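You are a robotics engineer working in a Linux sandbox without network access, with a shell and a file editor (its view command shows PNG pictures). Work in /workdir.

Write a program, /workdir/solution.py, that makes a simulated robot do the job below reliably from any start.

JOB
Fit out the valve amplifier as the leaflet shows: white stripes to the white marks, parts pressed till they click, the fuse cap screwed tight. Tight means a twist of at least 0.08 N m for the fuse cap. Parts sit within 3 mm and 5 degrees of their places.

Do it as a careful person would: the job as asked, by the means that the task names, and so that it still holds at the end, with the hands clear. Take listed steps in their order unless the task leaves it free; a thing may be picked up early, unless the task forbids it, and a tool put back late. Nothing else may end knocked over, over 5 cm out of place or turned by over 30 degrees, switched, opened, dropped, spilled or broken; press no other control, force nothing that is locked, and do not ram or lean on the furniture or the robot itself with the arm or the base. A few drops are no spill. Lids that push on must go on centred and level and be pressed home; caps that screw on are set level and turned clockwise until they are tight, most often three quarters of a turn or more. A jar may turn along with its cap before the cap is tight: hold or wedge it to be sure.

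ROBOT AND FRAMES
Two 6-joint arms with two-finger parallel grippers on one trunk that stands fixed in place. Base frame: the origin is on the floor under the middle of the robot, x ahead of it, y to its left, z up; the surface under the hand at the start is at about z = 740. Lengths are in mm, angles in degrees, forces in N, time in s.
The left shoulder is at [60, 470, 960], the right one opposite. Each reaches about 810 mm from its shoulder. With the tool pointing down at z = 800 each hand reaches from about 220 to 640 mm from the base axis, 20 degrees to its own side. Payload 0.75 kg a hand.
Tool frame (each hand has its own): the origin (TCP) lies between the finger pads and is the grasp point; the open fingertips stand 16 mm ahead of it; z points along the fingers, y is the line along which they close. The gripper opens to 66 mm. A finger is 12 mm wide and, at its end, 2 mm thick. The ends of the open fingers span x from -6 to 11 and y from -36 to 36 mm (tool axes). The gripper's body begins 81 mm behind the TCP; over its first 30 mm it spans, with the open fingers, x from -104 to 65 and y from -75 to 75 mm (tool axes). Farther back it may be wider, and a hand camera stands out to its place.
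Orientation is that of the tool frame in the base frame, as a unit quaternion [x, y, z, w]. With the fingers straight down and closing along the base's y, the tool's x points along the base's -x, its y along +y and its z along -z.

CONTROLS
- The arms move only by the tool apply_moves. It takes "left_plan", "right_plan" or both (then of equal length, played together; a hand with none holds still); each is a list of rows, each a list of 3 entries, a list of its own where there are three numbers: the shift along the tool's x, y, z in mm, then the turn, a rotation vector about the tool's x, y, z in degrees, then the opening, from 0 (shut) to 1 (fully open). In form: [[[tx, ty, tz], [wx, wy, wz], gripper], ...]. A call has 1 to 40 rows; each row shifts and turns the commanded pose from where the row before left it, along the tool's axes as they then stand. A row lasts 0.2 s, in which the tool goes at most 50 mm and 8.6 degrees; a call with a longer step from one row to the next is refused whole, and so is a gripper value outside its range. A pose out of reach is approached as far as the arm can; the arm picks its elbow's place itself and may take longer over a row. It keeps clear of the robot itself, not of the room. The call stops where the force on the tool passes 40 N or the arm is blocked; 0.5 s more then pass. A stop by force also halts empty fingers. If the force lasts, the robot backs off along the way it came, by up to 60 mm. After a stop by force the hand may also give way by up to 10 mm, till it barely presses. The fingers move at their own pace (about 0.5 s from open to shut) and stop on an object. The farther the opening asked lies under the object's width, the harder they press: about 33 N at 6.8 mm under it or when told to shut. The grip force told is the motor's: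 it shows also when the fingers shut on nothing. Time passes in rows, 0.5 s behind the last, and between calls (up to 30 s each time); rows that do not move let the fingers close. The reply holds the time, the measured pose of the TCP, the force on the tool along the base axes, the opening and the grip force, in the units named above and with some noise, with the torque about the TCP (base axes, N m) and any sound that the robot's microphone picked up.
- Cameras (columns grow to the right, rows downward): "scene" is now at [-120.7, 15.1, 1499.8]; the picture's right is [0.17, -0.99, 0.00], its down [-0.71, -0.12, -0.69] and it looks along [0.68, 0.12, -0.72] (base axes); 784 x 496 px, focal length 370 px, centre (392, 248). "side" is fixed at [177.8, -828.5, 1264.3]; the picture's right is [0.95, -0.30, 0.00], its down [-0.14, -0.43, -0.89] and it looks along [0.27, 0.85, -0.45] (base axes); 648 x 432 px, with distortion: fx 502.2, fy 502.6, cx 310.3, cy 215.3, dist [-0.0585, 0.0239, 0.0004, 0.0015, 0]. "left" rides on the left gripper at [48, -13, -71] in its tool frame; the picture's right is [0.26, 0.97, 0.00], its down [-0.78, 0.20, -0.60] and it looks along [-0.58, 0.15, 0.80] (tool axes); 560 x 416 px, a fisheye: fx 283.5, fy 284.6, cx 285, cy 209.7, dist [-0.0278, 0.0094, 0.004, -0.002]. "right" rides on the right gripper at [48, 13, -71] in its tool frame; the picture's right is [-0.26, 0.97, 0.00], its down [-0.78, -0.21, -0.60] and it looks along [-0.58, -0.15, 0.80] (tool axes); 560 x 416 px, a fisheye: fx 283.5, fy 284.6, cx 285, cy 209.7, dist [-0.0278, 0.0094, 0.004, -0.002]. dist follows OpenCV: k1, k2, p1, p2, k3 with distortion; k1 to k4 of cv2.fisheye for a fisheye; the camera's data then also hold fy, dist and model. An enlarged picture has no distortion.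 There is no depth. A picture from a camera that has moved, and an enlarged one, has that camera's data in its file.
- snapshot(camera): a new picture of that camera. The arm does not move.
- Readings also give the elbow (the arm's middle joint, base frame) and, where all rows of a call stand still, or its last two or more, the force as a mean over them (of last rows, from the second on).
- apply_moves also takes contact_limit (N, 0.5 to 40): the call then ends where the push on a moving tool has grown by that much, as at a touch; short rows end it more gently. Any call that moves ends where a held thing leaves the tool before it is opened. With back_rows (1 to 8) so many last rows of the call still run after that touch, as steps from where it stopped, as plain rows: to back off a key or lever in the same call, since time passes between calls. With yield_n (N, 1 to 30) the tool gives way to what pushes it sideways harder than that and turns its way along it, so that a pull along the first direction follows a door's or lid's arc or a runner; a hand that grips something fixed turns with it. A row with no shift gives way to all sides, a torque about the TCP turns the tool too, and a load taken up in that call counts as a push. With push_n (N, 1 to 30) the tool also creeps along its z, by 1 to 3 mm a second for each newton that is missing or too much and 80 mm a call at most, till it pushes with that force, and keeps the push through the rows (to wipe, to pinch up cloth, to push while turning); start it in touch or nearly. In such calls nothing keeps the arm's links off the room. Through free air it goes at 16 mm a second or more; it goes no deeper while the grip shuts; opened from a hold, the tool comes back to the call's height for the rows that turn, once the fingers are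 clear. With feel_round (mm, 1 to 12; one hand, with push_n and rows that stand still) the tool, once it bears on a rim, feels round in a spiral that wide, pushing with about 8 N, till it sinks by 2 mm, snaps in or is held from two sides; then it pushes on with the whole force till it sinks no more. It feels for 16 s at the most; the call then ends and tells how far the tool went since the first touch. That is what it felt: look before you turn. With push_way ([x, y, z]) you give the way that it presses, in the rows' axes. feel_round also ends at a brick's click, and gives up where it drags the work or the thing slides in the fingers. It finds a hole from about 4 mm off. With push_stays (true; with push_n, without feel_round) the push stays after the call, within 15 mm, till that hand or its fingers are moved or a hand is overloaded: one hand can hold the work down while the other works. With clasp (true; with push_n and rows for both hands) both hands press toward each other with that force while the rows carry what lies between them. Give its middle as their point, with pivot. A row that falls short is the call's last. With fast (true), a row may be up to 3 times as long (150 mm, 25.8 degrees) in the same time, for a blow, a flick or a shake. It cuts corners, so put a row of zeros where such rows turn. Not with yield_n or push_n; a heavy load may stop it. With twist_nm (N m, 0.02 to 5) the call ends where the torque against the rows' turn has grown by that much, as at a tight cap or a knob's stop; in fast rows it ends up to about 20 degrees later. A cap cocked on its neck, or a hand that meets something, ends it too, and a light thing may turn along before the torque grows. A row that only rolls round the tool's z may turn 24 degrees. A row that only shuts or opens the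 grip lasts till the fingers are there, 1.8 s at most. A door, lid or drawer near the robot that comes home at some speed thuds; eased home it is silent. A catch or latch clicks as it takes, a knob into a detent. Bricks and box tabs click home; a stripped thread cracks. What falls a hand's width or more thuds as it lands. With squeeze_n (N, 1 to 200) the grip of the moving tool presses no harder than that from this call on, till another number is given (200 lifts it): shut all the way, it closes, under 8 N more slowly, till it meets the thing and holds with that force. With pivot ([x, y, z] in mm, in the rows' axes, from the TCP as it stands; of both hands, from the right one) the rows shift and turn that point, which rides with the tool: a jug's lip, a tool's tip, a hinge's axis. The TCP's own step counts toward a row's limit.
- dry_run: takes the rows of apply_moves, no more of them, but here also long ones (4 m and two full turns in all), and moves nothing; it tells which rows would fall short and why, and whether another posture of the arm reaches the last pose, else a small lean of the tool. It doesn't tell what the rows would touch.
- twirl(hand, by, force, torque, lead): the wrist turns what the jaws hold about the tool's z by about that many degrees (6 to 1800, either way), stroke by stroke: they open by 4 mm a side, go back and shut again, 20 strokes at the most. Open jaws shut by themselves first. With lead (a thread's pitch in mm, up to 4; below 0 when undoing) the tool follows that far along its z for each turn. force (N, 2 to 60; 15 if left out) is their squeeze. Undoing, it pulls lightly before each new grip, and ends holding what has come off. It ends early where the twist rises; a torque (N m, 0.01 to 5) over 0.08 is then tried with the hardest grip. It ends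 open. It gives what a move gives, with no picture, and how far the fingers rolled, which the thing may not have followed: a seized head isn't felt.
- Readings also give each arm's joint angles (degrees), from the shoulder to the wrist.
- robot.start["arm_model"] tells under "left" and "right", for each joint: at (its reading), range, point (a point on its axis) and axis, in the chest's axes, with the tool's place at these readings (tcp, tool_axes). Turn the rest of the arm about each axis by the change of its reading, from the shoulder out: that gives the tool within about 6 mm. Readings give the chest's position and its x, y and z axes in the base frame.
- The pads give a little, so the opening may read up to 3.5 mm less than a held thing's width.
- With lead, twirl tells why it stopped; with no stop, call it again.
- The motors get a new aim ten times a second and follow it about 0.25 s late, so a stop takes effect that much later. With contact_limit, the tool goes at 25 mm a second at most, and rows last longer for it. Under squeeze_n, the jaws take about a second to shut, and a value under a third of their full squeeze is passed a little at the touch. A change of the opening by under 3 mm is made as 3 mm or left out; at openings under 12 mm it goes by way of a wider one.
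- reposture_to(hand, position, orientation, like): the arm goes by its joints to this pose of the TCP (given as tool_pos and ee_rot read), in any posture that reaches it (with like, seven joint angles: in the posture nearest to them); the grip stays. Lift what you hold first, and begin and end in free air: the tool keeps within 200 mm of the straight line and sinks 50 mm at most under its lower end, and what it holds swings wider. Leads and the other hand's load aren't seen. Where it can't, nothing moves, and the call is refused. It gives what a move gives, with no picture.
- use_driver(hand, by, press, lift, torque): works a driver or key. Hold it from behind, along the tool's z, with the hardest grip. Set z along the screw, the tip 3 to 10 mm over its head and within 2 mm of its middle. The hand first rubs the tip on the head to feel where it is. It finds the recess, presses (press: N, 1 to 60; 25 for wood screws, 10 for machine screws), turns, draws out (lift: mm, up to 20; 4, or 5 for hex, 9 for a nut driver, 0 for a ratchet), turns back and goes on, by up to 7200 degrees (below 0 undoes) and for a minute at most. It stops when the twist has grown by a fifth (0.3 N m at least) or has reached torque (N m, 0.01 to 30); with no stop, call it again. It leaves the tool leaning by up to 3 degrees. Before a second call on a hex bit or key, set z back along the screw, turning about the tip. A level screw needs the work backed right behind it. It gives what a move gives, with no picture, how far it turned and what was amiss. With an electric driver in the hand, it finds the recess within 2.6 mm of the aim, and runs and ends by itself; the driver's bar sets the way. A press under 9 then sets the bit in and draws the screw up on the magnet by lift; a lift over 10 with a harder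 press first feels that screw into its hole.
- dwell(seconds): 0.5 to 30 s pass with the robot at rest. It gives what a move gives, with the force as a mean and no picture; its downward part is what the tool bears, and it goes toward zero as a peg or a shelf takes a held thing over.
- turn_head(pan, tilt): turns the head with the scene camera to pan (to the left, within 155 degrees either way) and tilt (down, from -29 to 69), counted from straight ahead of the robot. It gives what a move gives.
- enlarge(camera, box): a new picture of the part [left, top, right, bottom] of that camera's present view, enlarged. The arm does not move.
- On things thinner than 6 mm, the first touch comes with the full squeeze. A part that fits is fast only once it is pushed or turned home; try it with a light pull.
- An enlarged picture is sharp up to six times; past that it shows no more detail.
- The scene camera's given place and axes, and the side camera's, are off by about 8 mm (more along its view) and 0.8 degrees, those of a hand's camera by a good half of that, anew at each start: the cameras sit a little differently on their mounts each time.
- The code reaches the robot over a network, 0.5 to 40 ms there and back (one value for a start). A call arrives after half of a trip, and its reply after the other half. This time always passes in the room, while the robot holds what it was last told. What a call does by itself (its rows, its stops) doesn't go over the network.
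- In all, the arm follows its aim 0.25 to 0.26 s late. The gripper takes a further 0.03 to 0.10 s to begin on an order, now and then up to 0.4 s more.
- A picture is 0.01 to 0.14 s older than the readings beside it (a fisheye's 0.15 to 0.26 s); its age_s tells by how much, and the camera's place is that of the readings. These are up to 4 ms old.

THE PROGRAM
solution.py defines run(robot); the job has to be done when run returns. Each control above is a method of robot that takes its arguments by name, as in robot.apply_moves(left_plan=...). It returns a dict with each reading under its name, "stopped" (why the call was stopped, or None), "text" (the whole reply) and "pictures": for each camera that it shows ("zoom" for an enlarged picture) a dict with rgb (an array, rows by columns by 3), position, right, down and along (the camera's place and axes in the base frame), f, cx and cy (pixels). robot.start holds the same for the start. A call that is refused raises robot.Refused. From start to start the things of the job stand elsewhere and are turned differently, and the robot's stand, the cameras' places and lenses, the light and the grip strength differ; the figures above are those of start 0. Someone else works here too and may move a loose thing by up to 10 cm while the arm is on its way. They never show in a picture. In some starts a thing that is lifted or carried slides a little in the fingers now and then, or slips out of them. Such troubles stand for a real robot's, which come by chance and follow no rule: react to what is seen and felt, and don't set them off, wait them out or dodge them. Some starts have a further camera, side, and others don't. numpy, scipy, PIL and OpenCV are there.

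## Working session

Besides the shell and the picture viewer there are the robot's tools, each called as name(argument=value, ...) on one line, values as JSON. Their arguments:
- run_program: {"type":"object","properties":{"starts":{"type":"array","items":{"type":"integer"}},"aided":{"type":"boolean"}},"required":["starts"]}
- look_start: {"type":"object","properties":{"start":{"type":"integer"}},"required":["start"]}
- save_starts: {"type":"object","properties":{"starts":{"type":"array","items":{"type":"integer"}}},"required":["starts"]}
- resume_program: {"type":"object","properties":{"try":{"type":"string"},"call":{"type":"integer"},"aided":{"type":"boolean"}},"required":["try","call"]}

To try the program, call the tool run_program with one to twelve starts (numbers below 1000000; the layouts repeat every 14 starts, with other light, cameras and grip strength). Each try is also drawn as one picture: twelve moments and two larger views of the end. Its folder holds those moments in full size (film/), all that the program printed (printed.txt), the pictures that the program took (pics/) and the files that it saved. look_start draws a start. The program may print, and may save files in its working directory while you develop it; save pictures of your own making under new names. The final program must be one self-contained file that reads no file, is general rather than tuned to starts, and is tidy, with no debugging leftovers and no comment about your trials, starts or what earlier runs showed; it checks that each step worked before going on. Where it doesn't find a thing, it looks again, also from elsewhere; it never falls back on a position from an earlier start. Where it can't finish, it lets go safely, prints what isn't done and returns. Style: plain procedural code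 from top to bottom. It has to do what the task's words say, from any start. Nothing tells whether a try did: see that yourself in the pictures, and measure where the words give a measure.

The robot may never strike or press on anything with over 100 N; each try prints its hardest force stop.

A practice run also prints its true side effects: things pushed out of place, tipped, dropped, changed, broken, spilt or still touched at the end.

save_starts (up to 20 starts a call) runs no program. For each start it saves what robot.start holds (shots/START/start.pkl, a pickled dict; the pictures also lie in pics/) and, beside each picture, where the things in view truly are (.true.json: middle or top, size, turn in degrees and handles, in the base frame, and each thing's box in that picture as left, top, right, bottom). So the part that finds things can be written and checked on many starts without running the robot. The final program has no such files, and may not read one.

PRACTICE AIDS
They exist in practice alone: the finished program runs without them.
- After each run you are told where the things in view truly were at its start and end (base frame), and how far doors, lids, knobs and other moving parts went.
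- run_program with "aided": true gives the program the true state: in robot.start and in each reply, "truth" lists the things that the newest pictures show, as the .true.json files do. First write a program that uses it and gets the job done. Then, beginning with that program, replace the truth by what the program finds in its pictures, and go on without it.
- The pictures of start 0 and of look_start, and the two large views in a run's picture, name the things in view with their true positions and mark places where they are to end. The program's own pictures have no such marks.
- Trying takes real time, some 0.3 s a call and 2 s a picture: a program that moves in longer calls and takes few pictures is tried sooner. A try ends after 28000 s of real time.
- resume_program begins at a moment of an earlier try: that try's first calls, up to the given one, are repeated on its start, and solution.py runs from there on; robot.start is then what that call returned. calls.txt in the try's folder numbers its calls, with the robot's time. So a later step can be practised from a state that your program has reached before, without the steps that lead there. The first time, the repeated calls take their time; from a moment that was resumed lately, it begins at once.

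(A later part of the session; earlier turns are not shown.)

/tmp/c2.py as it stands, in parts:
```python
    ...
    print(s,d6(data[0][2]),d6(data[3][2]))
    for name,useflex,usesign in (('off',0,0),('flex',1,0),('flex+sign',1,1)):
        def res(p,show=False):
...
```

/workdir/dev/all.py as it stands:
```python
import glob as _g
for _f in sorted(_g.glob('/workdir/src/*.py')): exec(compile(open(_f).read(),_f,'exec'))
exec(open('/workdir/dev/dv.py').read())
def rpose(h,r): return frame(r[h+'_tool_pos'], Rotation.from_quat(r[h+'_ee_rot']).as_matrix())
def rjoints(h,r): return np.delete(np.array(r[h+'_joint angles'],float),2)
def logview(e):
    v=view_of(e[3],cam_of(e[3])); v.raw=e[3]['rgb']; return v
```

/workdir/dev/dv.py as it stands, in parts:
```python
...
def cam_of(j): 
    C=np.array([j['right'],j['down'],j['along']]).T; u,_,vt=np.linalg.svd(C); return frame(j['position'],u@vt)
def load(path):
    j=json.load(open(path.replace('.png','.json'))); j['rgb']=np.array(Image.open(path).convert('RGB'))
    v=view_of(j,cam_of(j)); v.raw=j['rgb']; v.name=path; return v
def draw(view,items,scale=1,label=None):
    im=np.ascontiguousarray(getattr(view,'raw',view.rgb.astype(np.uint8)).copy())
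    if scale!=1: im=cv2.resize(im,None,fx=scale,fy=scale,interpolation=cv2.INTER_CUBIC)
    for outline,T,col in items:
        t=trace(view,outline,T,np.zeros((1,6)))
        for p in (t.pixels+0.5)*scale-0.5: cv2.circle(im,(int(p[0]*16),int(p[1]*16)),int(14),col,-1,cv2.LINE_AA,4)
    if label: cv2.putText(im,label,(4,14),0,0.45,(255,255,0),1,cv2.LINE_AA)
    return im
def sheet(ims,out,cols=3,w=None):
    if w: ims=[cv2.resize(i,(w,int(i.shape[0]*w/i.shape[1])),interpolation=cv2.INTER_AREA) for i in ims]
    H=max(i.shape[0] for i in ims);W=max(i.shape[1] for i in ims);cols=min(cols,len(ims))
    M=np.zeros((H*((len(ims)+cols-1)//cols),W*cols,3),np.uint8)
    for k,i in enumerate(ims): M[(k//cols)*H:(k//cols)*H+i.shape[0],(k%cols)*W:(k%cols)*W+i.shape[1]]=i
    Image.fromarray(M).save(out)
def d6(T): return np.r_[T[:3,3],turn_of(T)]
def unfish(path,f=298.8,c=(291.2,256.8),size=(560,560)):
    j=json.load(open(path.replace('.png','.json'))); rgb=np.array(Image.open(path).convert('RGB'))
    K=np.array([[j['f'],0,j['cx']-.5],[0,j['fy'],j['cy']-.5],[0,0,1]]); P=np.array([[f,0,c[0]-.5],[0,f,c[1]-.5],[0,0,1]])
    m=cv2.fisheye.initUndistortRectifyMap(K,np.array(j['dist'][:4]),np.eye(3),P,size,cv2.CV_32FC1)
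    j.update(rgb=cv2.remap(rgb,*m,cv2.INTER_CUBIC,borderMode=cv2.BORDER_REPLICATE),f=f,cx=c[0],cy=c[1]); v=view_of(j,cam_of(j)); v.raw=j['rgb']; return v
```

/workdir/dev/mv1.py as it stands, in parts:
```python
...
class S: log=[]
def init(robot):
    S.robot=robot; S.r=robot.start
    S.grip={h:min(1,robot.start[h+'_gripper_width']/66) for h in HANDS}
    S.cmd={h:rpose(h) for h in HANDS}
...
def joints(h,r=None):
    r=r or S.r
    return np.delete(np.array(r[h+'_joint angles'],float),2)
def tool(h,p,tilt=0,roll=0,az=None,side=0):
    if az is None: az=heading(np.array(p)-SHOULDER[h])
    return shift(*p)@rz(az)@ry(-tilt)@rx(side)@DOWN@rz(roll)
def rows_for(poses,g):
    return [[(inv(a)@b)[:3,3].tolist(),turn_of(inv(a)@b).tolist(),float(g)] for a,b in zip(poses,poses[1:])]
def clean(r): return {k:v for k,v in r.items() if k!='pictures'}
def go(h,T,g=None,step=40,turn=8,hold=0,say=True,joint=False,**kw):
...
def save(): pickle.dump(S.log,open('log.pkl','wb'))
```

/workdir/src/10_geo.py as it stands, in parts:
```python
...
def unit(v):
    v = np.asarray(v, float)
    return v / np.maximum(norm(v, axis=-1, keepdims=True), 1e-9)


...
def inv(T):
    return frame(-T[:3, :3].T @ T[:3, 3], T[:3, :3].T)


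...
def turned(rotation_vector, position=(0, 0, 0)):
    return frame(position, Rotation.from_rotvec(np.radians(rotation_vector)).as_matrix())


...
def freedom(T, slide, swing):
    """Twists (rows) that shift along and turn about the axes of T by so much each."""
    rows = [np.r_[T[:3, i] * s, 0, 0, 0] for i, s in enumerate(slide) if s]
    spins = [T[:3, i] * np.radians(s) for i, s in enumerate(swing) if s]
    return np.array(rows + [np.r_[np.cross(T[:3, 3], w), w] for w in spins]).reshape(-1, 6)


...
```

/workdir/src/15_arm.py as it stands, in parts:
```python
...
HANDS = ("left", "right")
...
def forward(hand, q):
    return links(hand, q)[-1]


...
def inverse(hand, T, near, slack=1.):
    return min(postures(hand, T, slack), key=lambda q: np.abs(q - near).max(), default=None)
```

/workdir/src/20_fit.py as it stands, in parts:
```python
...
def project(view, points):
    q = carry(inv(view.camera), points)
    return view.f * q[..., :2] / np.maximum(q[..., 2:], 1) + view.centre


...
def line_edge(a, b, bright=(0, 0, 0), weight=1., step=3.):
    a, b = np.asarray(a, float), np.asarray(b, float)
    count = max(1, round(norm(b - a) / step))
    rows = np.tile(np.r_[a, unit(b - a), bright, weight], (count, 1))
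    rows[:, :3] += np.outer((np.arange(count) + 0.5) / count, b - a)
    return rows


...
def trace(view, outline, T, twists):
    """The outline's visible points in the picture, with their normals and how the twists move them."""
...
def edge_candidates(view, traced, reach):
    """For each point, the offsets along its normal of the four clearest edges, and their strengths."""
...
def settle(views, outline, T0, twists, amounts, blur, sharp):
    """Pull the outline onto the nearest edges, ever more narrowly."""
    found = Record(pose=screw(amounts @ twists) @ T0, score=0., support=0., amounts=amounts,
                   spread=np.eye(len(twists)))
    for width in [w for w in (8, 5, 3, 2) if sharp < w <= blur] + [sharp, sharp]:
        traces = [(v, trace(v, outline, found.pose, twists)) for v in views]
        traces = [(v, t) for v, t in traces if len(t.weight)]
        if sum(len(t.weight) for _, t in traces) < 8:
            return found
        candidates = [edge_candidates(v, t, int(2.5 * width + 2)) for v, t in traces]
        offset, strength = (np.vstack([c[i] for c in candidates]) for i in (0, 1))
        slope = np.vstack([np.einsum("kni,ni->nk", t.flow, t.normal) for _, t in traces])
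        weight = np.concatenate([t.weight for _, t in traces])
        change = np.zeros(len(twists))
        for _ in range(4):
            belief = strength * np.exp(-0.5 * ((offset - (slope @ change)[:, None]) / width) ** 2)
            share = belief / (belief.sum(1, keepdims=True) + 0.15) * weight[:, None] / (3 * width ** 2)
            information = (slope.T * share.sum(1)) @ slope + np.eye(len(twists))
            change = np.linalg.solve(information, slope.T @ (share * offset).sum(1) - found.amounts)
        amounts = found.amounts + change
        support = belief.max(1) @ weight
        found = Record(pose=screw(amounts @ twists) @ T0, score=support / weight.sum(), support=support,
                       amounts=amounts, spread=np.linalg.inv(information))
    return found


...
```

View /workdir/view/a.png

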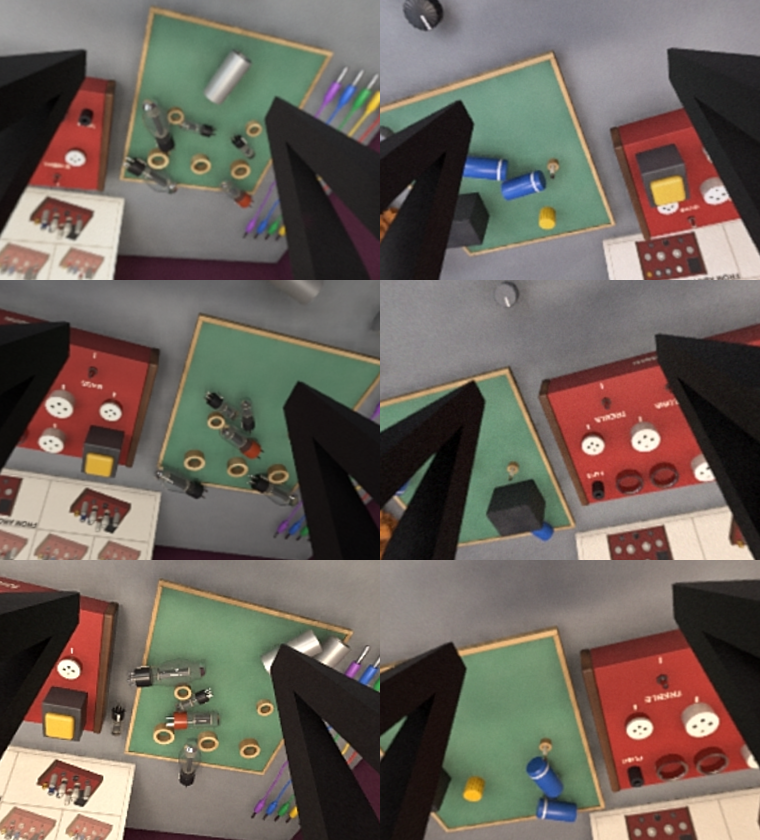

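```bash
cd /workdir; cat > /tmp/f2.py <<'E'
exec(open('dev/all.py').read())
for s in (0,8,12):
    log=pickle.load(open(f'runs/007_start{s}/log.pkl','rb'))
    for h in HANDS:
        M=np.array([d6(inv(rpose(h,e[5]))@cam_of(e[3])) for e in log if e[0]=='pic' and e[1]==h])
        print(s,h,M.mean(0),M.std(0))
print(log[-2][4], log[-2][3].keys())
print(log[-1][3])
st=pickle.load(open(f'shots/12/start.pkl','rb')); print({k:v for k,v in st.items() if k not in('pictures','arm_model')})
E
python /tmp/f2.py
```

```text
0 left [ 48.04 -12.72 -71.43 -31.16 -23.94  72.41] [0.48 0.34 0.14 0.07 0.07 0.06]
0 right [ 48.18  12.56 -70.87 -25.74 -33.34 100.72] [0.32 0.32 0.16 0.08 0.07 0.04]
8 left [ 48.11 -12.48 -71.01 -31.14 -23.97  72.37] [0.5  0.59 0.27 0.05 0.07 0.06]
8 right [ 47.93  12.86 -70.53 -25.69 -33.34 100.73] [0.18 0.3  0.13 0.05 0.07 0.04]
12 left [ 48.8  -12.72 -70.45 -31.15 -23.96  72.4 ] [0.53 0.71 0.29 0.05 0.04 0.04]
12 right [ 52.41  13.75 -67.29 -25.69 -33.34 100.75] [0.33 0.26 0.13 0.06 0.07 0.06]
{'stopped': None, 'text': '1.03 times; it has an f, cx and cy of its own', '1.03 times; it has an f, cx and cy of its own': ''} dict_keys(['position', 'right', 'down', 'along', 'f', 'cx', 'cy', 'age_s', 'rgb'])
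{'stopped': None, 'text': "time: 124.3\nleft_tool_pos: [300.6, 419.0, 1049.9]\nleft_ee_rot: [0.108, 0.994, -0.004, -0.002]\nleft_wrist_force: [0.9, -0.6, -1.2]\nleft_wrist_torque: [-0.04, 0.0, -0.02]\nleft_gripper_width: 65.9\nleft_grasp_force: 0.1\nleft_joint angles: [11.6, -21.2, 0.0, 113.4, 0.5, 88.0, -0.9]\nleft_elbow: [8.0, 480.9, 1261.0]\nright_tool_pos: [302.9, -418.1, 1049.4]\nright_ee_rot: [-0.102, 0.995, 0.007, 0.001]\nright_wrist_force: [5.5, 0.9, 1.6]\nright_wrist_torque: [0.0, -0.21, 0.01]\nright_gripper_width: 65.9\nright_grasp_force: 0.0\nright_joint angles: [11.4, -21.0, 0.0, 113.4, 0.8, 87.5, -0.3]\nright_elbow: [9.0, -480.1, 1260.9]\nright joints allow a turn about the tool's z of: [170.0, -170.0]\nchest position: [-0.1, 0.1, 960.2]\nchest axes: [[1.0, 0.0, 0.0], [0.0, 1.0, 0.0], [0.0, 0.0, 1.0]]\nhead pan, tilt: [2.9, 48.0]", 'time': 124.3, 'left_tool_pos': [300.6, 419.0, 1049.9], 'left_ee_rot': [0.108, 0.994, -0.004, -0.002], 'left_wrist_force': [0.9, -0.6, -1.2], 'left_wrist_torque': [-0.04, 0.0, -0.02], 'left_gripper_width': 65.9, 'left_grasp_force': 0.1, 'left_joint angles': [11.6, -21.2, 0.0, 113.4, 0.5, 88.0, -0.9], 'left_elbow': [8.0, 480.9, 1261.0], 'right_tool_pos': [302.9, -418.1, 1049.4], 'right_ee_rot': [-0.102, 0.995, 0.007, 0.001], 'right_wrist_force': [5.5, 0.9, 1.6], 'right_wrist_torque': [0.0, -0.21, 0.01], 'right_gripper_width': 65.9, 'right_grasp_force': 0.0, 'right_joint angles': [11.4, -21.0, 0.0, 113.4, 0.8, 87.5, -0.3], 'right_elbow': [9.0, -480.1, 1260.9], "right joints allow a turn about the tool's z of": [170.0, -170.0], 'chest position': [-0.1, 0.1, 960.2], 'chest axes': [[1.0, 0.0, 0.0], [0.0, 1.0, 0.0], [0.0, 0.0, 1.0]], 'head pan, tilt': [2.9, 48.0]}
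{'stopped': None, 'text': 'time: 0.0\nleft_tool_pos: [334.2, 251.1, 1062.5]\nleft_ee_rot: [0.001, 1.0, 0.004, -0.004]\nleft_wrist_force: [0.8, -0.2, 0.3]\nleft_wrist_torque: [0.03, 0.02, -0.02]\nleft_gripper_width: 65.9\nleft_grasp_force: 0.0\nleft_joint angles: [38.6, -1.2, 0.0, 91.0, 0.0, 90.9, 38.4]\nleft_elbow: [102.1, 437.0, 1261.0]\nright_tool_pos: [337.0, -100.1, 972.6]\nright_ee_rot: [-0.002, 1.0, -0.007, -0.004]\nright_wrist_force: [1.0, -0.2, 0.1]\nright_wrist_torque: [-0.02, 0.0, -0.01]\nright_gripper_width: 65.9\nright_grasp_force: 0.1\nright_joint angles: [53.2, 22.2, 0.0, 76.0, 0.0, 82.7, 52.9]\nright_elbow: [161.0, -335.0, 1215.0]\nchest position: [-0.1, 0.1, 960.2]\nchest axes: [[1.0, 0.0004, 0.0], [-0.0004, 1.0, 0.0], [0.0, 0.0, 1.0]]\nhead pan, tilt: [13.2, 50.2]', 'time': 0.0, 'left_tool_pos': [334.2, 251.1, 1062.5], 'left_ee_rot': [0.001, 1.0, 0.004, -0.004], 'left_wrist_force': [0.8, -0.2, 0.3], 'left_wrist_torque': [0.03, 0.02, -0.02], 'left_gripper_width': 65.9, 'left_grasp_force': 0.0, 'left_joint angles': [38.6, -1.2, 0.0, 91.0, 0.0, 90.9, 38.4], 'left_elbow': [102.1, 437.0, 1261.0], 'right_tool_pos': [337.0, -100.1, 972.6], 'right_ee_rot': [-0.002, 1.0, -0.007, -0.004], 'right_wrist_force': [1.0, -0.2, 0.1], 'right_wrist_torque': [-0.02, 0.0, -0.01], 'right_gripper_width': 65.9, 'right_grasp_force': 0.1, 'right_joint angles': [53.2, 22.2, 0.0, 76.0, 0.0, 82.7, 52.9], 'right_elbow': [161.0, -335.0, 1215.0], 'chest position': [-0.1, 0.1, 960.2], 'chest axes': [[1.0, 0.0004, 0.0], [-0.0004, 1.0, 0.0], [0.0, 0.0, 1.0]], 'head pan, tilt': [13.2, 50.2]}
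```

```bash
cd /workdir; sed -e 's/    print(s,d6.*/    Mm={h:turned(np.mean([d6(d[2])[3:] for d in data if d[0]==h],0),np.mean([d6(d[2])[:3] for d in data if d[0]==h],0)) for h in HANDS}\n    if sys.argv[1]=="tool": data=[(h,q,Mm[h],t,g) for h,q,M,t,g in data]\n    if sys.argv[1]=="cam": data=[(h,inverse(h,forward(h,q)@M@inv(Mm[h]),q,0),Mm[h],t,g) for h,q,M,t,g in data]/' -e "s/,('flex+sign',1,1)//" /tmp/c2.py > /tmp/c3.py; python /tmp/c3.py tool | grep rms; echo; python /tmp/c3.py cam | grep rms
python - <<'E'
import pickle
log=pickle.load(open('/workdir/runs/007_start0/log.pkl','rb'))
print([e[3]['time'] if e[0]=='go' else 'P' for e in log][:20])
E
head -30 runs/007_start0/calls.txt | cut -c1-150
```

```text
off rms [0.53 0.45 0.5  0.14 0.16 0.15] max [1.87 1.14 1.16 0.32 0.31 0.35] C [-1.43 10.15  1.31]
flex rms [0.37 0.33 0.36 0.13 0.15 0.15] max [1.1  0.81 0.94 0.32 0.32 0.35] C [-0.94 10.08  1.3 ]
off rms [0.31 0.24 0.31 0.15 0.1  0.1 ] max [0.85 0.48 0.71 0.4  0.18 0.21] C [1.88 5.06 0.16]
flex rms [0.19 0.24 0.29 0.13 0.08 0.08] max [0.48 0.5  0.84 0.31 0.18 0.16] C [1.98 4.42 0.17]
off rms [0.35 0.27 0.4  0.1  0.12 0.11] max [1.03 0.61 1.28 0.26 0.31 0.25] C [ 1.01 -2.13 -0.52]
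flex rms [0.34 0.26 0.4  0.1  0.12 0.1 ] max [1.   0.7  1.45 0.23 0.27 0.33] C [ 1.06 -1.83 -0.5 ]

off rms [0.52 0.47 0.49 0.13 0.15 0.16] max [1.85 1.55 1.39 0.36 0.27 0.31] C [-2.17  9.85  1.35]
flex rms [0.38 0.31 0.35 0.12 0.14 0.15] max [1.05 0.76 0.9  0.29 0.33 0.38] C [-1.63  9.92  1.34]
off rms [0.31 0.2  0.31 0.14 0.09 0.08] max [0.86 0.51 0.82 0.34 0.19 0.16] C [2.59 4.42 0.24]
flex rms [0.21 0.22 0.3  0.13 0.07 0.05] max [0.39 0.47 0.95 0.26 0.19 0.13] C [2.52 3.58 0.24]
off rms [0.29 0.2  0.4  0.08 0.1  0.1 ] max [0.84 0.67 1.41 0.2  0.22 0.25] C [ 1.63 -2.61 -0.51]
flex rms [0.28 0.17 0.41 0.08 0.1  0.09] max [0.83 0.61 1.54 0.17 0.21 0.3 ] C [ 1.79 -2.2  -0.49]
[1.6, 3.9, 'P', 10.5, 'P', 15.7, 'P', 18.5, 'P', 24.0, 'P', 31.4, 'P', 38.6, 'P', 41.8, 'P', 45.1, 'P', 47.9]
1 1.6 s apply_moves
2 3.9 s apply_moves
3 5.0 s turn_head
4 5.0 s enlarge
5 10.5 s apply_moves
6 10.6 s enlarge
7 15.7 s apply_moves
8 15.7 s enlarge
9 18.5 s apply_moves
10 18.5 s enlarge
11 24.0 s apply_moves
12 24.0 s enlarge
13 31.4 s apply_moves
14 31.4 s enlarge
15 38.6 s apply_moves
16 38.6 s enlarge
17 41.8 s apply_moves
18 41.8 s enlarge
19 45.1 s apply_moves
20 45.1 s enlarge
21 47.9 s apply_moves
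22 47.9 s enlarge
23 53.4 s apply_moves
24 53.4 s enlarge
25 57.2 s apply_moves
26 57.2 s enlarge
27 59.3 s apply_moves
28 59.3 s enlarge
29 64.1 s apply_moves
30 64.1 s enlarge
```

```bash
cd /workdir; cat > /tmp/f3.py <<'E'
exec(open('dev/all.py').read())
from scipy.optimize import least_squares
NOM={'left':turned([-31.14,-23.95,72.41],[48,-12.7,-71]),'right':turned([-25.69,-33.34,100.74],[48,12.7,-71])}
print(NOM)
V=[]
for n,g in (('006',33),('009',20),('011',10.05),('013',0)):
    v=load(f'runs/005_start6/pics/{n}_zoom.png'); V.append(Record(v=v,h='right',g=g,k=13))
for s in range(14):
    for i,h in enumerate(HANDS): V.append(Record(v=unfish(f'shots/{s}/pics/000_{h}.png'),h=h,g=33,k=2*s+i))
# lines: 0 inner -x, 1 outer +x, 2 tip
def ends(p,l,g,s):
    if l==2: a,b=[-4,p[8],p[9]],[4,p[10],p[11]]
    else: a,b=[p[4*l],p[4*l+1],14],[p[4*l+2],p[4*l+3],-26]
    return (np.array([a,b])+[0,g,0])*[1,s,1]
p0=np.array([-5,0,-20,0, 5,2.5,20,15, 0,16,0,16.])
pts=[(0,1,-1,[(196,221),(60,295)]),(0,0,-1,[(208,243),(158,490)]),(0,1,1,[(391,172),(560,187)]),(0,0,1,[(392,200),(560,480)]),(0,2,-1,[(196,221),(208,243)]),(0,2,1,[(391,172),(392,200)]),
(1,1,-1,[(232,212),(100,300)]),(1,0,-1,[(241,236),(210,500)]),(1,1,1,[(350,181),(540,216)]),(1,0,1,[(356,208),(478,490)]),(1,2,-1,[(232,212),(241,236)]),(1,2,1,[(350,181),(356,208)]),
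(2,1,-1,[(258,205),(130,295)]),(2,0,-1,[(268,231),(250,500)]),(2,1,1,[(319,189),(480,233)]),(3,1,-1,[(285,199),(150,295)]),(3,1,1,[(292,198),(410,244)])]
def dist(r,cam,E,px):
    r.v.camera=cam; a,b=project(r.v,E); n=unit(b-a)@[[0,1],[-1,0]]; return (np.array(px)-a)@n
def camera(r,m): return NOM[r.h]@turned(m[3:],m[:3])
sig=np.array([4,4,7,.3,.3,.3])
def res(x): return np.r_[np.concatenate([dist(V[i],camera(V[i],x[12:]),ends(x,l,V[i].g,s),px) for i,l,s,px in pts]),x[12:]/sig,(x[:12]-p0)/np.array([1,3,10,10,1,1,10,10,1,.2,1,.2])]
r=least_squares(res,np.r_[p0,np.zeros(6)]); print(r.x,np.abs(r.fun).max()); p=r.x[:12]
m=np.zeros((28,6)); m[13]=r.x[12:]
def outline_of(p,g):
    rows=[]
    for s in (-1,1):
        for l,br in ((0,[-1,-s*.3,0]),(1,[0,s,1]),(2,[0,-s,1])):
            if g<9 and l!=1: continue
            a,b=ends(p,l,g,s)
            if l==1: b=a+(b-a)*.6
            e=line_edge(a,b,br,1 if l<2 else 2,1.5); e[:,9]+=1e-3*(l+3*(s>0)); rows.append(e)
    rows=np.vstack(rows); return lambda eye:rows
for it in range(3):
    obs=[]; ims=[]
    for r in V:
        r.v.camera=camera(r,m[r.k]); o=outline_of(p,r.g)
        if it==0:
            f=fit([r.v],o,np.eye(4),freedom(r.v.camera,(4,4,7),(.3,.3,.3)),tries=6); cam=inv(f.pose)@r.v.camera; m[r.k]=d6(inv(NOM[r.h])@cam); r.v.camera=cam
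        t=trace(r.v,o,np.eye(4),np.zeros((1,6))); off,st=edge_candidates(r.v,t,4)
        ok=st[:,0]>.4; code=np.round((t.rows[:,9]%1)*1e3).astype(int)
        for c in range(6):
            sel=ok&(code==c)
            if sel.any(): obs.append((r,c%3,1 if c>2 else -1,(t.pixels+t.normal*off[:,:1])[sel]))
        ims.append(draw(r.v,[(o,np.eye(4),(0,255,0))])[130:480,60:540])
    def res(x):
        mm=x[12:].reshape(28,6); cams={r.k:camera(r,mm[r.k]) for r in V}
        return np.r_[np.concatenate([dist(r,cams[r.k],ends(x,l,r.g,s),px) for r,l,s,px in obs])/.7,(mm/sig).ravel(),(x[:12]-p0)/np.array([1,3,10,10,1,1,10,10,1,.3,1,.3])]
    r=least_squares(res,np.r_[p,m.ravel()],loss='soft_l1',max_nfev=15); p=r.x[:12]; m=r.x[12:].reshape(28,6); print(p,np.sqrt(np.mean(r.fun**2)))
for s in range(14): print(s,m[2*s],m[2*s+1])
print(m[0::2].mean(0),m[1::2].mean(0),m.std(0))
sheet(ims[:12],'view/a.png',4,360)
E
time python /tmp/f3.py
```

```text
{'left': array([[  0.26,  -0.78,  -0.58,  48.  ],
       [  0.97,   0.21,   0.15, -12.7 ],
       [ -0.  ,  -0.6 ,   0.8 , -71.  ],
       [  0.  ,   0.  ,   0.  ,   1.  ]]), 'right': array([[ -0.25,  -0.78,  -0.58,  48.  ],
       [  0.97,  -0.2 ,  -0.15,  12.7 ],
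       [ -0.  ,  -0.6 ,   0.8 , -71.  ],
       [  0.  ,   0.  ,   0.  ,   1.  ]])}
[ -5.39   0.74 -17.96   4.64   5.53   2.01  14.03  18.78   0.45  16.02   0.34  15.99  -1.37   3.4   -2.57   0.08   0.21   0.47] 5.765070398600906
[ -2.51   0.12 -18.42   4.87   8.41   0.17  15.89  19.73   0.14  15.9    0.33  16.29] 1.3340537657307519
[ -3.05   0.91 -17.     4.64   8.73   0.    16.53  18.81   0.97  15.87   1.03  17.12] 1.1364797233632662
[ -3.12   1.04 -16.74   4.59   8.79  -0.02  16.61  18.83   1.05  15.89   1.17  17.15] 1.0700649420579362
0 [ 2.57  3.76 -8.74  0.07  0.53  0.09] [ 2.64  0.86  0.91 -0.2  -0.23  0.21]
1 [-2.48  1.22 -4.7  -0.26  0.12 -0.12] [-1.32 -0.21  1.67 -0.45 -0.33  0.2 ]
2 [ 0.56  2.8  -3.51  0.14  1.06  0.09] [0.94 0.49 0.35 0.44 0.04 0.65]
3 [-2.17  5.69  2.2   0.18 -0.17 -0.27] [ 3.4   6.18  7.76 -0.05  0.46 -0.09]
4 [-7.03  3.27 -5.21  0.23  0.05 -0.52] [-8.86 -0.71  4.78  0.61  0.72 -0.73]
5 [-0.12  1.34 -5.09  0.19  0.41 -0.3 ] [-4.61  2.62  1.89 -0.08  0.63 -0.33]
6 [-1.64  3.16  0.77  0.46  0.02 -0.5 ] [ 0.55 -1.39  0.54 -1.29 -1.67 -0.19]
7 [ -3.96   1.45 -10.98   0.19   0.55  -0.32] [ 3.09 -1.89 -1.16 -0.08 -0.27  0.45]
8 [ 6.39 -2.07 17.59 -0.19 -1.1   0.51] [-0.93  0.99 -5.2  -0.14  0.47 -0.34]
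9 [-0.94  3.9  -2.79 -0.11  0.18 -0.36] [-0.02  2.15 -0.85 -0.06 -0.36  0.04]
10 [-1.06  0.19  0.38  0.06 -0.14  0.2 ] [ 2.19 -3.71 -4.52 -0.03 -0.05  0.56]
11 [-7.52  1.55  1.18 -0.16  0.39 -0.59] [-5.34  2.43 -3.04  0.01 -0.5  -0.26]
12 [ 2.3   4.49 -0.07 -0.04  0.65 -0.19] [ 2.52  3.04  9.81 -0.13  0.01  0.57]
13 [ 5.29  1.21 -5.25 -0.11  0.42  0.06] [ 4.3   0.96 -4.64 -0.2  -0.24  0.77]
[-0.7   2.28 -1.73  0.05  0.21 -0.16] [-0.1   0.84  0.59 -0.12 -0.09  0.11] [3.8  2.26 5.65 0.33 0.56 0.4 ]
real	0m30.502s
user	0m39.516s
sys	0m1.354s
```

View /workdir/view/a.png

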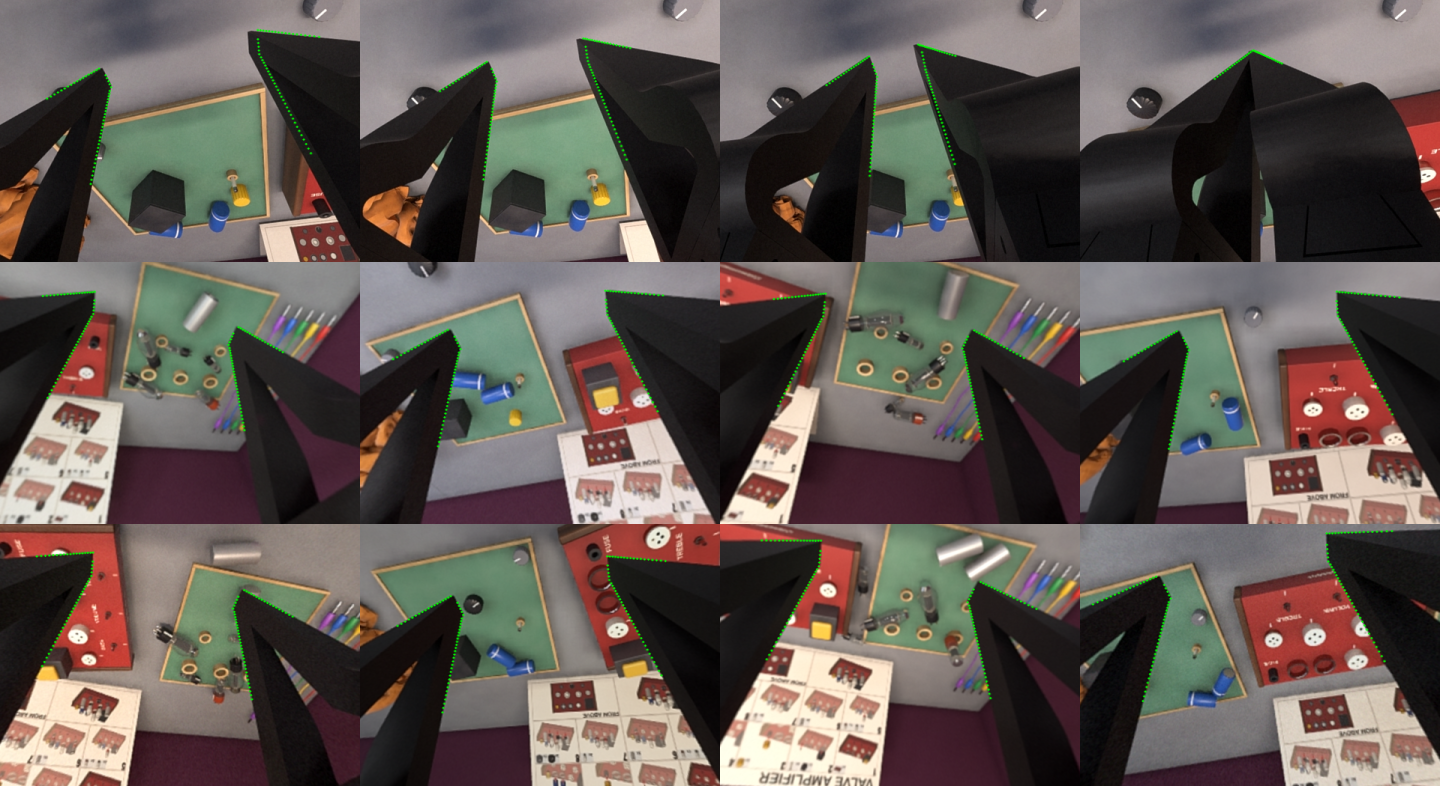

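```bash
cd /workdir; cat > /tmp/f4.py <<'E'
exec(open('dev/all.py').read())
a=load('runs/005_start6/pics/006_zoom.png').raw; b=unfish('runs/005_start6/pics/000_right.png').raw
g=lambda i:(255*(i/255.)**.5).astype(np.uint8)
ims=[cv2.resize(g(i)[150:350,150:450],None,fx=2.4,fy=2.4,interpolation=cv2.INTER_CUBIC) for i in (a,b,unfish('shots/8/pics/000_left.png').raw,unfish('shots/8/pics/000_right.png').raw)]
sheet(ims,'view/a.png',2)
print(open('runs/005_start6/pics/000_right.json').read())
E
python /tmp/f4.py
```

```text
{"position": [304.4, -1.1, 1041.8], "right": [0.2515, 0.9677, -0.018], "down": [0.7825, -0.1923, 0.5923], "along": [0.5697, -0.1631, -0.8056], "f": 283.5, "cx": 285.0, "cy": 209.7, "fy": 284.6, "dist": [-0.0278, 0.0094, 0.004, -0.002], "model": "fisheye", "age_s": 0.191}
```

View /workdir/view/a.png

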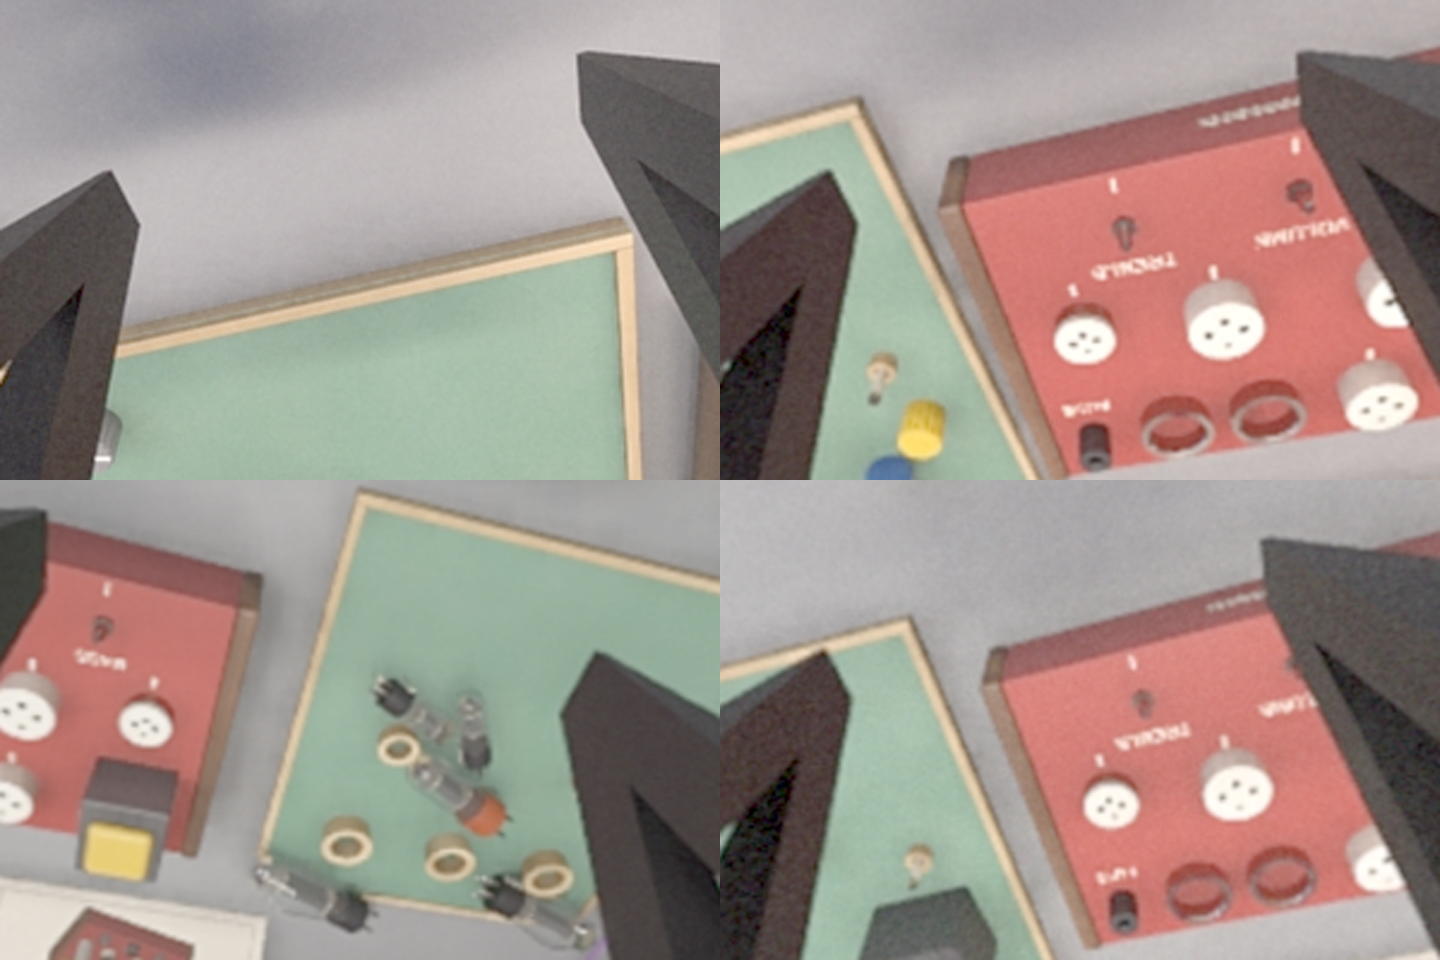

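```bash
cd /workdir; python - <<'E'
s=open('/tmp/f3.py').read()
s=s.replace("def ends(p,l,g,s):\n","def ends(p,l,g,s):\n    p=p[:12] if s<0 else p[12:24]\n")
s=s.replace("p0=np.array([-5,0,-20,0, 5,2.5,20,15, 0,16,0,16.])","p0=np.tile([-5,0,-20,0, 5,2.5,20,15, 0,16,0,16.],2)")
s=s.replace("x[12:]","x[24:]").replace("x[:12]","x[:24]")
s=s.replace("np.array([1,3,10,10,1,1,10,10,1,.2,1,.2])","np.tile([3,3,10,10,3,1,10,10,1,.2,1,.2],2)").replace("np.array([1,3,10,10,1,1,10,10,1,.3,1,.3])","np.tile([3,3,10,10,3,2,10,10,1,.2,1,.2],2)")
s=s.replace("if it==0:","if it<3 and r.k!=13:").replace("range(3):\n    obs","range(4):\n    obs").replace("r.v.camera=camera(r,m[r.k]); o","r.v.camera=camera(r,m[r.k] if it==3 or r.k==13 else np.zeros(6)); o")
s=s.replace("(mm/sig).ravel(),","(mm/sig).ravel(),np.concatenate([(mm[k]-a)/[.4,.4,.5,.1,.1,.2] for k,a in anchors.items()]),")
s=s.replace("m=np.zeros((28,6))","anchors={0:[2.48,2.4,-6.2,.17,.52,.13],1:[1.85,-1.3,3.2,-.2,-.4,.13],24:[2.8,4.8,.4,-.2,.43,.06],25:[2.1,4.6,9.6,.33,.17,-.54],16:[2.2,-1.5,10.2,-.28,.04,-.15],17:[2.25,-.1,-8.7,-.28,-.35,.33]}\nm=np.zeros((28,6))")
open('/tmp/f5.py','w').write(s)
E
time python /tmp/f5.py
```

```text
{'left': array([[  0.26,  -0.78,  -0.58,  48.  ],
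       [  0.97,   0.21,   0.15, -12.7 ],
       [ -0.  ,  -0.6 ,   0.8 , -71.  ],
       [  0.  ,   0.  ,   0.  ,   1.  ]]), 'right': array([[ -0.25,  -0.78,  -0.58,  48.  ],
       [  0.97,  -0.2 ,  -0.15,  12.7 ],
       [ -0.  ,  -0.6 ,   0.8 , -71.  ],
       [  0.  ,   0.  ,   0.  ,   1.  ]])}
[ -4.17   0.24 -17.87   4.22   5.96   2.57  12.57  24.31   0.31  16.     0.21  15.99  -7.48   1.95 -14.84   4.62   6.63   1.87  14.9   19.27   0.63  16.02   0.53  16.    -0.95   2.6   -3.09  -0.01
   0.06   0.07] 4.67308394765132
[ -1.23   0.13 -15.64   4.02   9.37   1.66  17.6   18.27   0.14  15.92   0.24  16.02  -2.22   0.57 -17.06   4.94   9.46   1.72  18.2   17.14   0.12  16.13   0.66  17.46] 1.089652091699482
[ -1.33   0.09 -15.45   3.86   9.53   1.16  18.28  16.36   0.65  15.95  -0.14  16.03  -2.18   0.23 -16.43   4.19   9.4    1.78  17.8   18.45   0.28  16.04  -0.02  17.32] 0.7500132355354604
[ -1.6    0.16 -15.6    3.86   9.47   1.24  18.23  16.45   0.7   15.66  -0.22  16.28  -2.1    0.14 -16.06   3.97   9.39   1.8   17.87  18.19   0.35  15.96  -0.2   17.12] 0.7124812395768444
[ -1.65   0.16 -15.61   3.84   9.48   1.23  18.24  16.39   0.66  15.47  -0.2   16.42  -2.17   0.16 -16.08   3.97   9.39   1.83  17.88  18.18   0.38  15.9   -0.23  17.26] 0.7215007061639852
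0 [ 2.72  2.1  -6.07  0.19  0.53  0.05] [ 2.16 -0.9   3.14 -0.22 -0.29 -0.04]
1 [-2.28 -0.66 -2.05 -0.31  0.17 -0.18] [-2.02 -1.81  3.86 -0.41 -0.2  -0.07]
2 [ 0.78  1.09 -0.95  0.21  1.05  0.06] [ 0.22 -1.14  2.55  0.48  0.14  0.37]
3 [-1.86  3.67  4.58  0.04 -0.2  -0.3 ] [ 3.11  4.17  9.72 -0.29  0.31 -0.23]
4 [-6.52  1.35 -2.56  0.18 -0.   -0.5 ] [-4.23 -1.   -1.63  0.32 -0.81  0.28]
5 [ 0.1  -0.32 -2.49  0.29  0.41 -0.35] [-0.7   2.52 -3.84 -0.29 -0.53  0.4 ]
6 [-1.39  1.24  3.21  0.38  0.01 -0.54] [-0.58  0.43 -3.27  0.12 -0.44  0.19]
7 [-3.68 -0.19 -8.15  0.32  0.58 -0.31] [ 2.1  -3.45  1.02  0.   -0.06  0.11]
8 [ 1.89 -1.91 11.13 -0.26  0.16 -0.68] [ 2.19  0.7  -9.48 -0.23 -0.34  0.38]
9 [-0.68  2.08 -0.26 -0.1   0.16 -0.4 ] [-0.69  0.5   1.39 -0.02 -0.27 -0.21]
10 [-0.87 -1.47  2.83  0.12 -0.11  0.18] [ 1.3  -5.44 -2.13 -0.03  0.08  0.15]
11 [-7.13 -0.17  3.6  -0.14  0.41 -0.55] [-5.94  0.72 -0.68  0.   -0.36 -0.5 ]
12 [ 2.67  4.83  0.12 -0.23  0.42 -0.06] [ 2.22  4.57  9.1   0.17 -0.04  0.13]
13 [ 5.25 -0.45 -2.69 -0.01  0.48 -0.04] [ 3.48 -0.96 -2.29 -0.3  -0.14  0.43]
[-0.79  0.8   0.02  0.05  0.29 -0.26] [ 0.19 -0.08  0.53 -0.05 -0.21  0.1 ] [3.07 2.3  4.79 0.24 0.39 0.32]
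real	0m52.301s
user	1m9.649s
sys	0m1.211s
```

View /workdir/view/a.png

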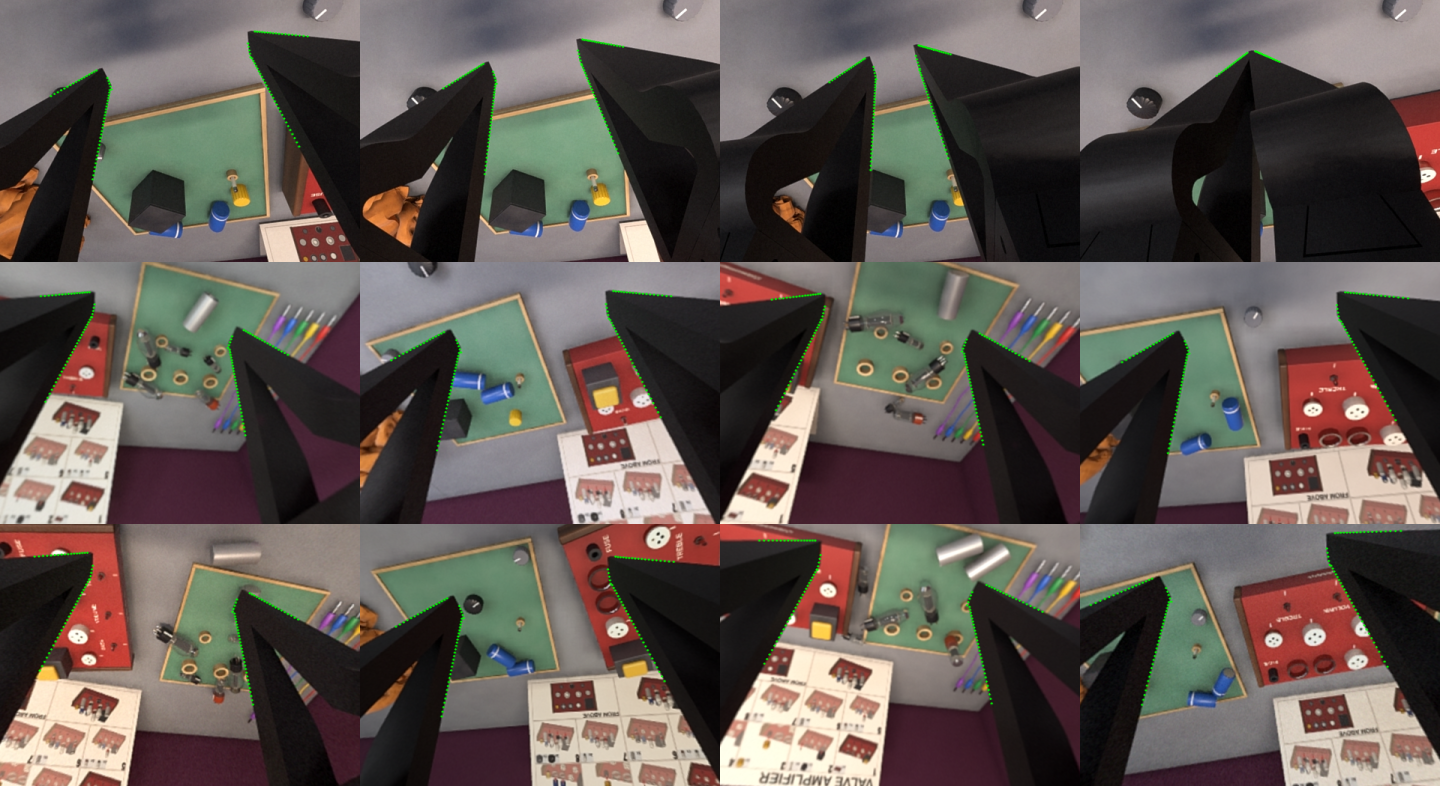

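```bash
cd /workdir; cat > dev/e6.py <<'E'
def jgo(qs,hold=0):
    plans={}
    for h,seq in qs.items():
        poses=[S.cmd[h]]+[forward(h,q) for q in seq]; poses+=[poses[-1]]*hold
        plans[h+'_plan']=rows_for(poses,S.grip[h]); S.cmd[h]=poses[-1]
    S.r=S.robot.apply_moves(**plans); S.log.append(('j',{h:q[-1] for h,q in qs.items()},hold,clean(S.r)))
def run(robot):
    init(robot)
    for P in ({'left':tool('left',[430,140,900],10),'right':tool('right',[350,-330,860],0,40)},
              {'left':tool('left',[560,140,960],50,30,None,25),'right':tool('right',[500,-150,1000],85,-70)}):
        q={}
        for h in HANDS:
            go(h,P[h],joint=True,hold=2); q[h]=inverse(h,P[h],joints(h))
        S.log.append(('new',))
        for k in range(6):
            S.r=robot.dwell(seconds=[.5,1,2,4,8,8][k]); S.log.append(('j',dict(q),-1,clean(S.r)))
        for sign,n,st in ((1,8,.3),(-1,14,.3),(1,6,.7),(-1,2,2.5),(1,2,2.5)):
            for i in range(n):
                q={h:q[h]+sign*st*np.array([1,1,-1,1.5,1.5,1.5]) for h in HANDS}
                jgo({h:[q[h]] for h in HANDS})
            for k in range(3): jgo({h:[q[h]] for h in HANDS})
    save()
E
cat src/10_geo.py src/15_arm.py dev/mv1.py dev/e6.py > solution.py
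```

```text
(no output)
```

run_program(starts=[0,8])

```text
start 0: the program ran to its end; ended at 135 s after 110 calls; force stops 0; side effects: none; picture: runs/008_start0/film.png
truly, at the start (base frame, mm): amplifier chassis middle [620.0, 65.0, 789.0], turned 91.0 degrees; fuse middle [555.0, -180.0, 764.0], turned -90.0 degrees; transformer cover middle [598.0, -350.0, 776.0], turned 171.0 degrees; large valve middle [577.0, 293.0, 767.0], turned 38.0 degrees; large valve middle [684.0, 298.0, 767.0], turned -158.0 degrees; brown-based valve middle [708.0, 477.0, 765.0], turned 171.0 degrees; small valve middle [571.0, 358.0, 758.0], turned -146.0 degrees; small valve middle [594.0, 449.0, 758.0], turned -35.0 degrees; valve screen middle [468.0, 372.0, 766.0], turned -107.0 degrees; valve screen middle [319.0, 301.0, 758.0], turned -102.0 degrees; capacitor middle [523.0, -269.0, 763.0], turned -98.0 degrees; capacitor middle [571.0, -231.0, 763.0], turned -79.0 degrees; grey knob middle [311.0, -138.0, 749.0], turned -17.0 degrees; black knob middle [318.0, -238.0, 749.0], turned 93.0 degrees; grey knob middle [436.0, -377.0, 757.0], turned -26.0 degrees; fuse cap middle [654.0, -225.0, 760.0], turned -150.0 degrees
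truly, at the end (base frame, mm): amplifier chassis middle [620.0, 65.0, 789.0], turned 91.0 degrees; fuse middle [555.0, -180.0, 764.0], turned -90.0 degrees; transformer cover middle [598.0, -350.0, 776.0], turned 171.0 degrees; large valve middle [577.0, 293.0, 767.0], turned 38.0 degrees; large valve middle [684.0, 298.0, 767.0], turned -158.0 degrees; brown-based valve middle [708.0, 477.0, 765.0], turned 171.0 degrees; small valve middle [571.0, 358.0, 758.0], turned -146.0 degrees; small valve middle [594.0, 449.0, 758.0], turned -35.0 degrees; valve screen middle [468.0, 372.0, 766.0], turned -107.0 degrees; valve screen middle [319.0, 301.0, 758.0], turned -102.0 degrees; capacitor middle [523.0, -269.0, 763.0], turned -98.0 degrees; capacitor middle [571.0, -231.0, 763.0], turned -79.0 degrees; grey knob middle [311.0, -138.0, 749.0], turned -17.0 degrees; black knob middle [318.0, -238.0, 749.0], turned 93.0 degrees; grey knob middle [436.0, -377.0, 757.0], turned -26.0 degrees; fuse cap middle [654.0, -225.0, 760.0], turned -150.0 degrees
 left [430. 140. 900.] err [2.7 0.8 3.9] dq [-0.33 -0.33 -0.35  0.    0.17 -0.1 ] F [1.1, -1.0, 3.1] w 66.0 t 2.4 
 right [ 350. -330.  860.] err [-2.3  2.  -3.6] dq [ 0.13  0.5   0.28  0.8  -0.28 -0.3 ] F [7.3, 3.5, -3.5] w 66.0 t 4.9 
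 left [560. 140. 960.] err [-0.7  1.6  3.1] dq [-0.11 -0.6   0.49 -0.26 -0.14  0.21] F [1.6, -2.3, 3.0] w 66.0 t 69.2 
 right [ 500. -150. 1000.] err [-0.8 -0.5  0.6] dq [ 0.17 -0.28  0.21  0.6   0.17  0.  ] F [-3.6, -4.0, 2.1] w 66.0 t 74.1

start 8: the program ran to its end; ended at 134 s after 110 calls; force stops 0; side effects: none; picture: runs/008_start8/film.png
truly, at the start (base frame, mm): amplifier chassis middle [554.0, 2.0, 789.0], turned -92.0 degrees; fuse middle [571.0, -241.0, 764.0], turned -93.0 degrees; transformer cover middle [635.0, -258.0, 776.0], turned 0.0 degrees; large valve middle [685.0, 419.0, 767.0], turned -173.0 degrees; large valve middle [704.0, 244.0, 768.0], turned 89.0 degrees; brown-based valve middle [583.0, 318.0, 763.0], turned -138.0 degrees; small valve middle [523.0, 264.0, 758.0], turned 150.0 degrees; small valve middle [532.0, 308.0, 758.0], turned 120.0 degrees; valve screen middle [354.0, 454.0, 758.0], turned 78.0 degrees; valve screen middle [327.0, 277.0, 758.0], turned -107.0 degrees; capacitor middle [699.0, -253.0, 763.0], turned -65.0 degrees; capacitor middle [530.0, -413.0, 763.0], turned -141.0 degrees; grey knob middle [338.0, -143.0, 749.0], turned 88.0 degrees; black knob middle [463.0, -303.0, 757.0], turned -67.0 degrees; grey knob middle [356.0, -362.0, 749.0], turned 101.0 degrees; fuse cap middle [538.0, -308.0, 760.0], turned -87.0 degrees
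truly, at the end (base frame, mm): amplifier chassis middle [554.0, 2.0, 789.0], turned -92.0 degrees; fuse middle [571.0, -241.0, 764.0], turned -93.0 degrees; transformer cover middle [635.0, -258.0, 776.0], turned 0.0 degrees; large valve middle [685.0, 419.0, 767.0], turned -173.0 degrees; large valve middle [704.0, 244.0, 768.0], turned 89.0 degrees; brown-based valve middle [583.0, 318.0, 763.0], turned -138.0 degrees; small valve middle [523.0, 264.0, 758.0], turned 150.0 degrees; small valve middle [532.0, 308.0, 758.0], turned 120.0 degrees; valve screen middle [354.0, 454.0, 758.0], turned 78.0 degrees; valve screen middle [327.0, 277.0, 758.0], turned -107.0 degrees; capacitor middle [699.0, -253.0, 763.0], turned -65.0 degrees; capacitor middle [530.0, -413.0, 763.0], turned -141.0 degrees; grey knob middle [338.0, -143.0, 749.0], turned 88.0 degrees; black knob middle [463.0, -303.0, 757.0], turned -67.0 degrees; grey knob middle [356.0, -362.0, 749.0], turned 101.0 degrees; fuse cap middle [538.0, -308.0, 760.0], turned -87.0 degrees
 left [430. 140. 900.] err [ 0.1 -2.3  6.1] dq [ 0.17 -0.23 -0.85  0.2   0.77  0.  ] F [2.3, -2.4, 4.0] w 65.9 t 2.1 
 right [ 350. -330.  860.] err [-0.9  4.6  0. ] dq [ 0.33  0.6  -0.82  0.9   0.82 -0.5 ] F [7.0, 5.0, -2.5] w 65.9 t 4.9 
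 left [560. 140. 960.] err [ 0.9 -0.8  4.2] dq [-0.11 -0.2  -0.61  1.14  0.16 -1.29] F [-1.1, -1.2, 3.1] w 65.9 t 67.9 
 right [ 500. -150. 1000.] err [ 0.1 -2.1  1.4] dq [-0.23 -0.38  0.21 -0.1   0.27  0.6 ] F [-4.6, -4.3, 2.4] w 65.9 t 72.8
```

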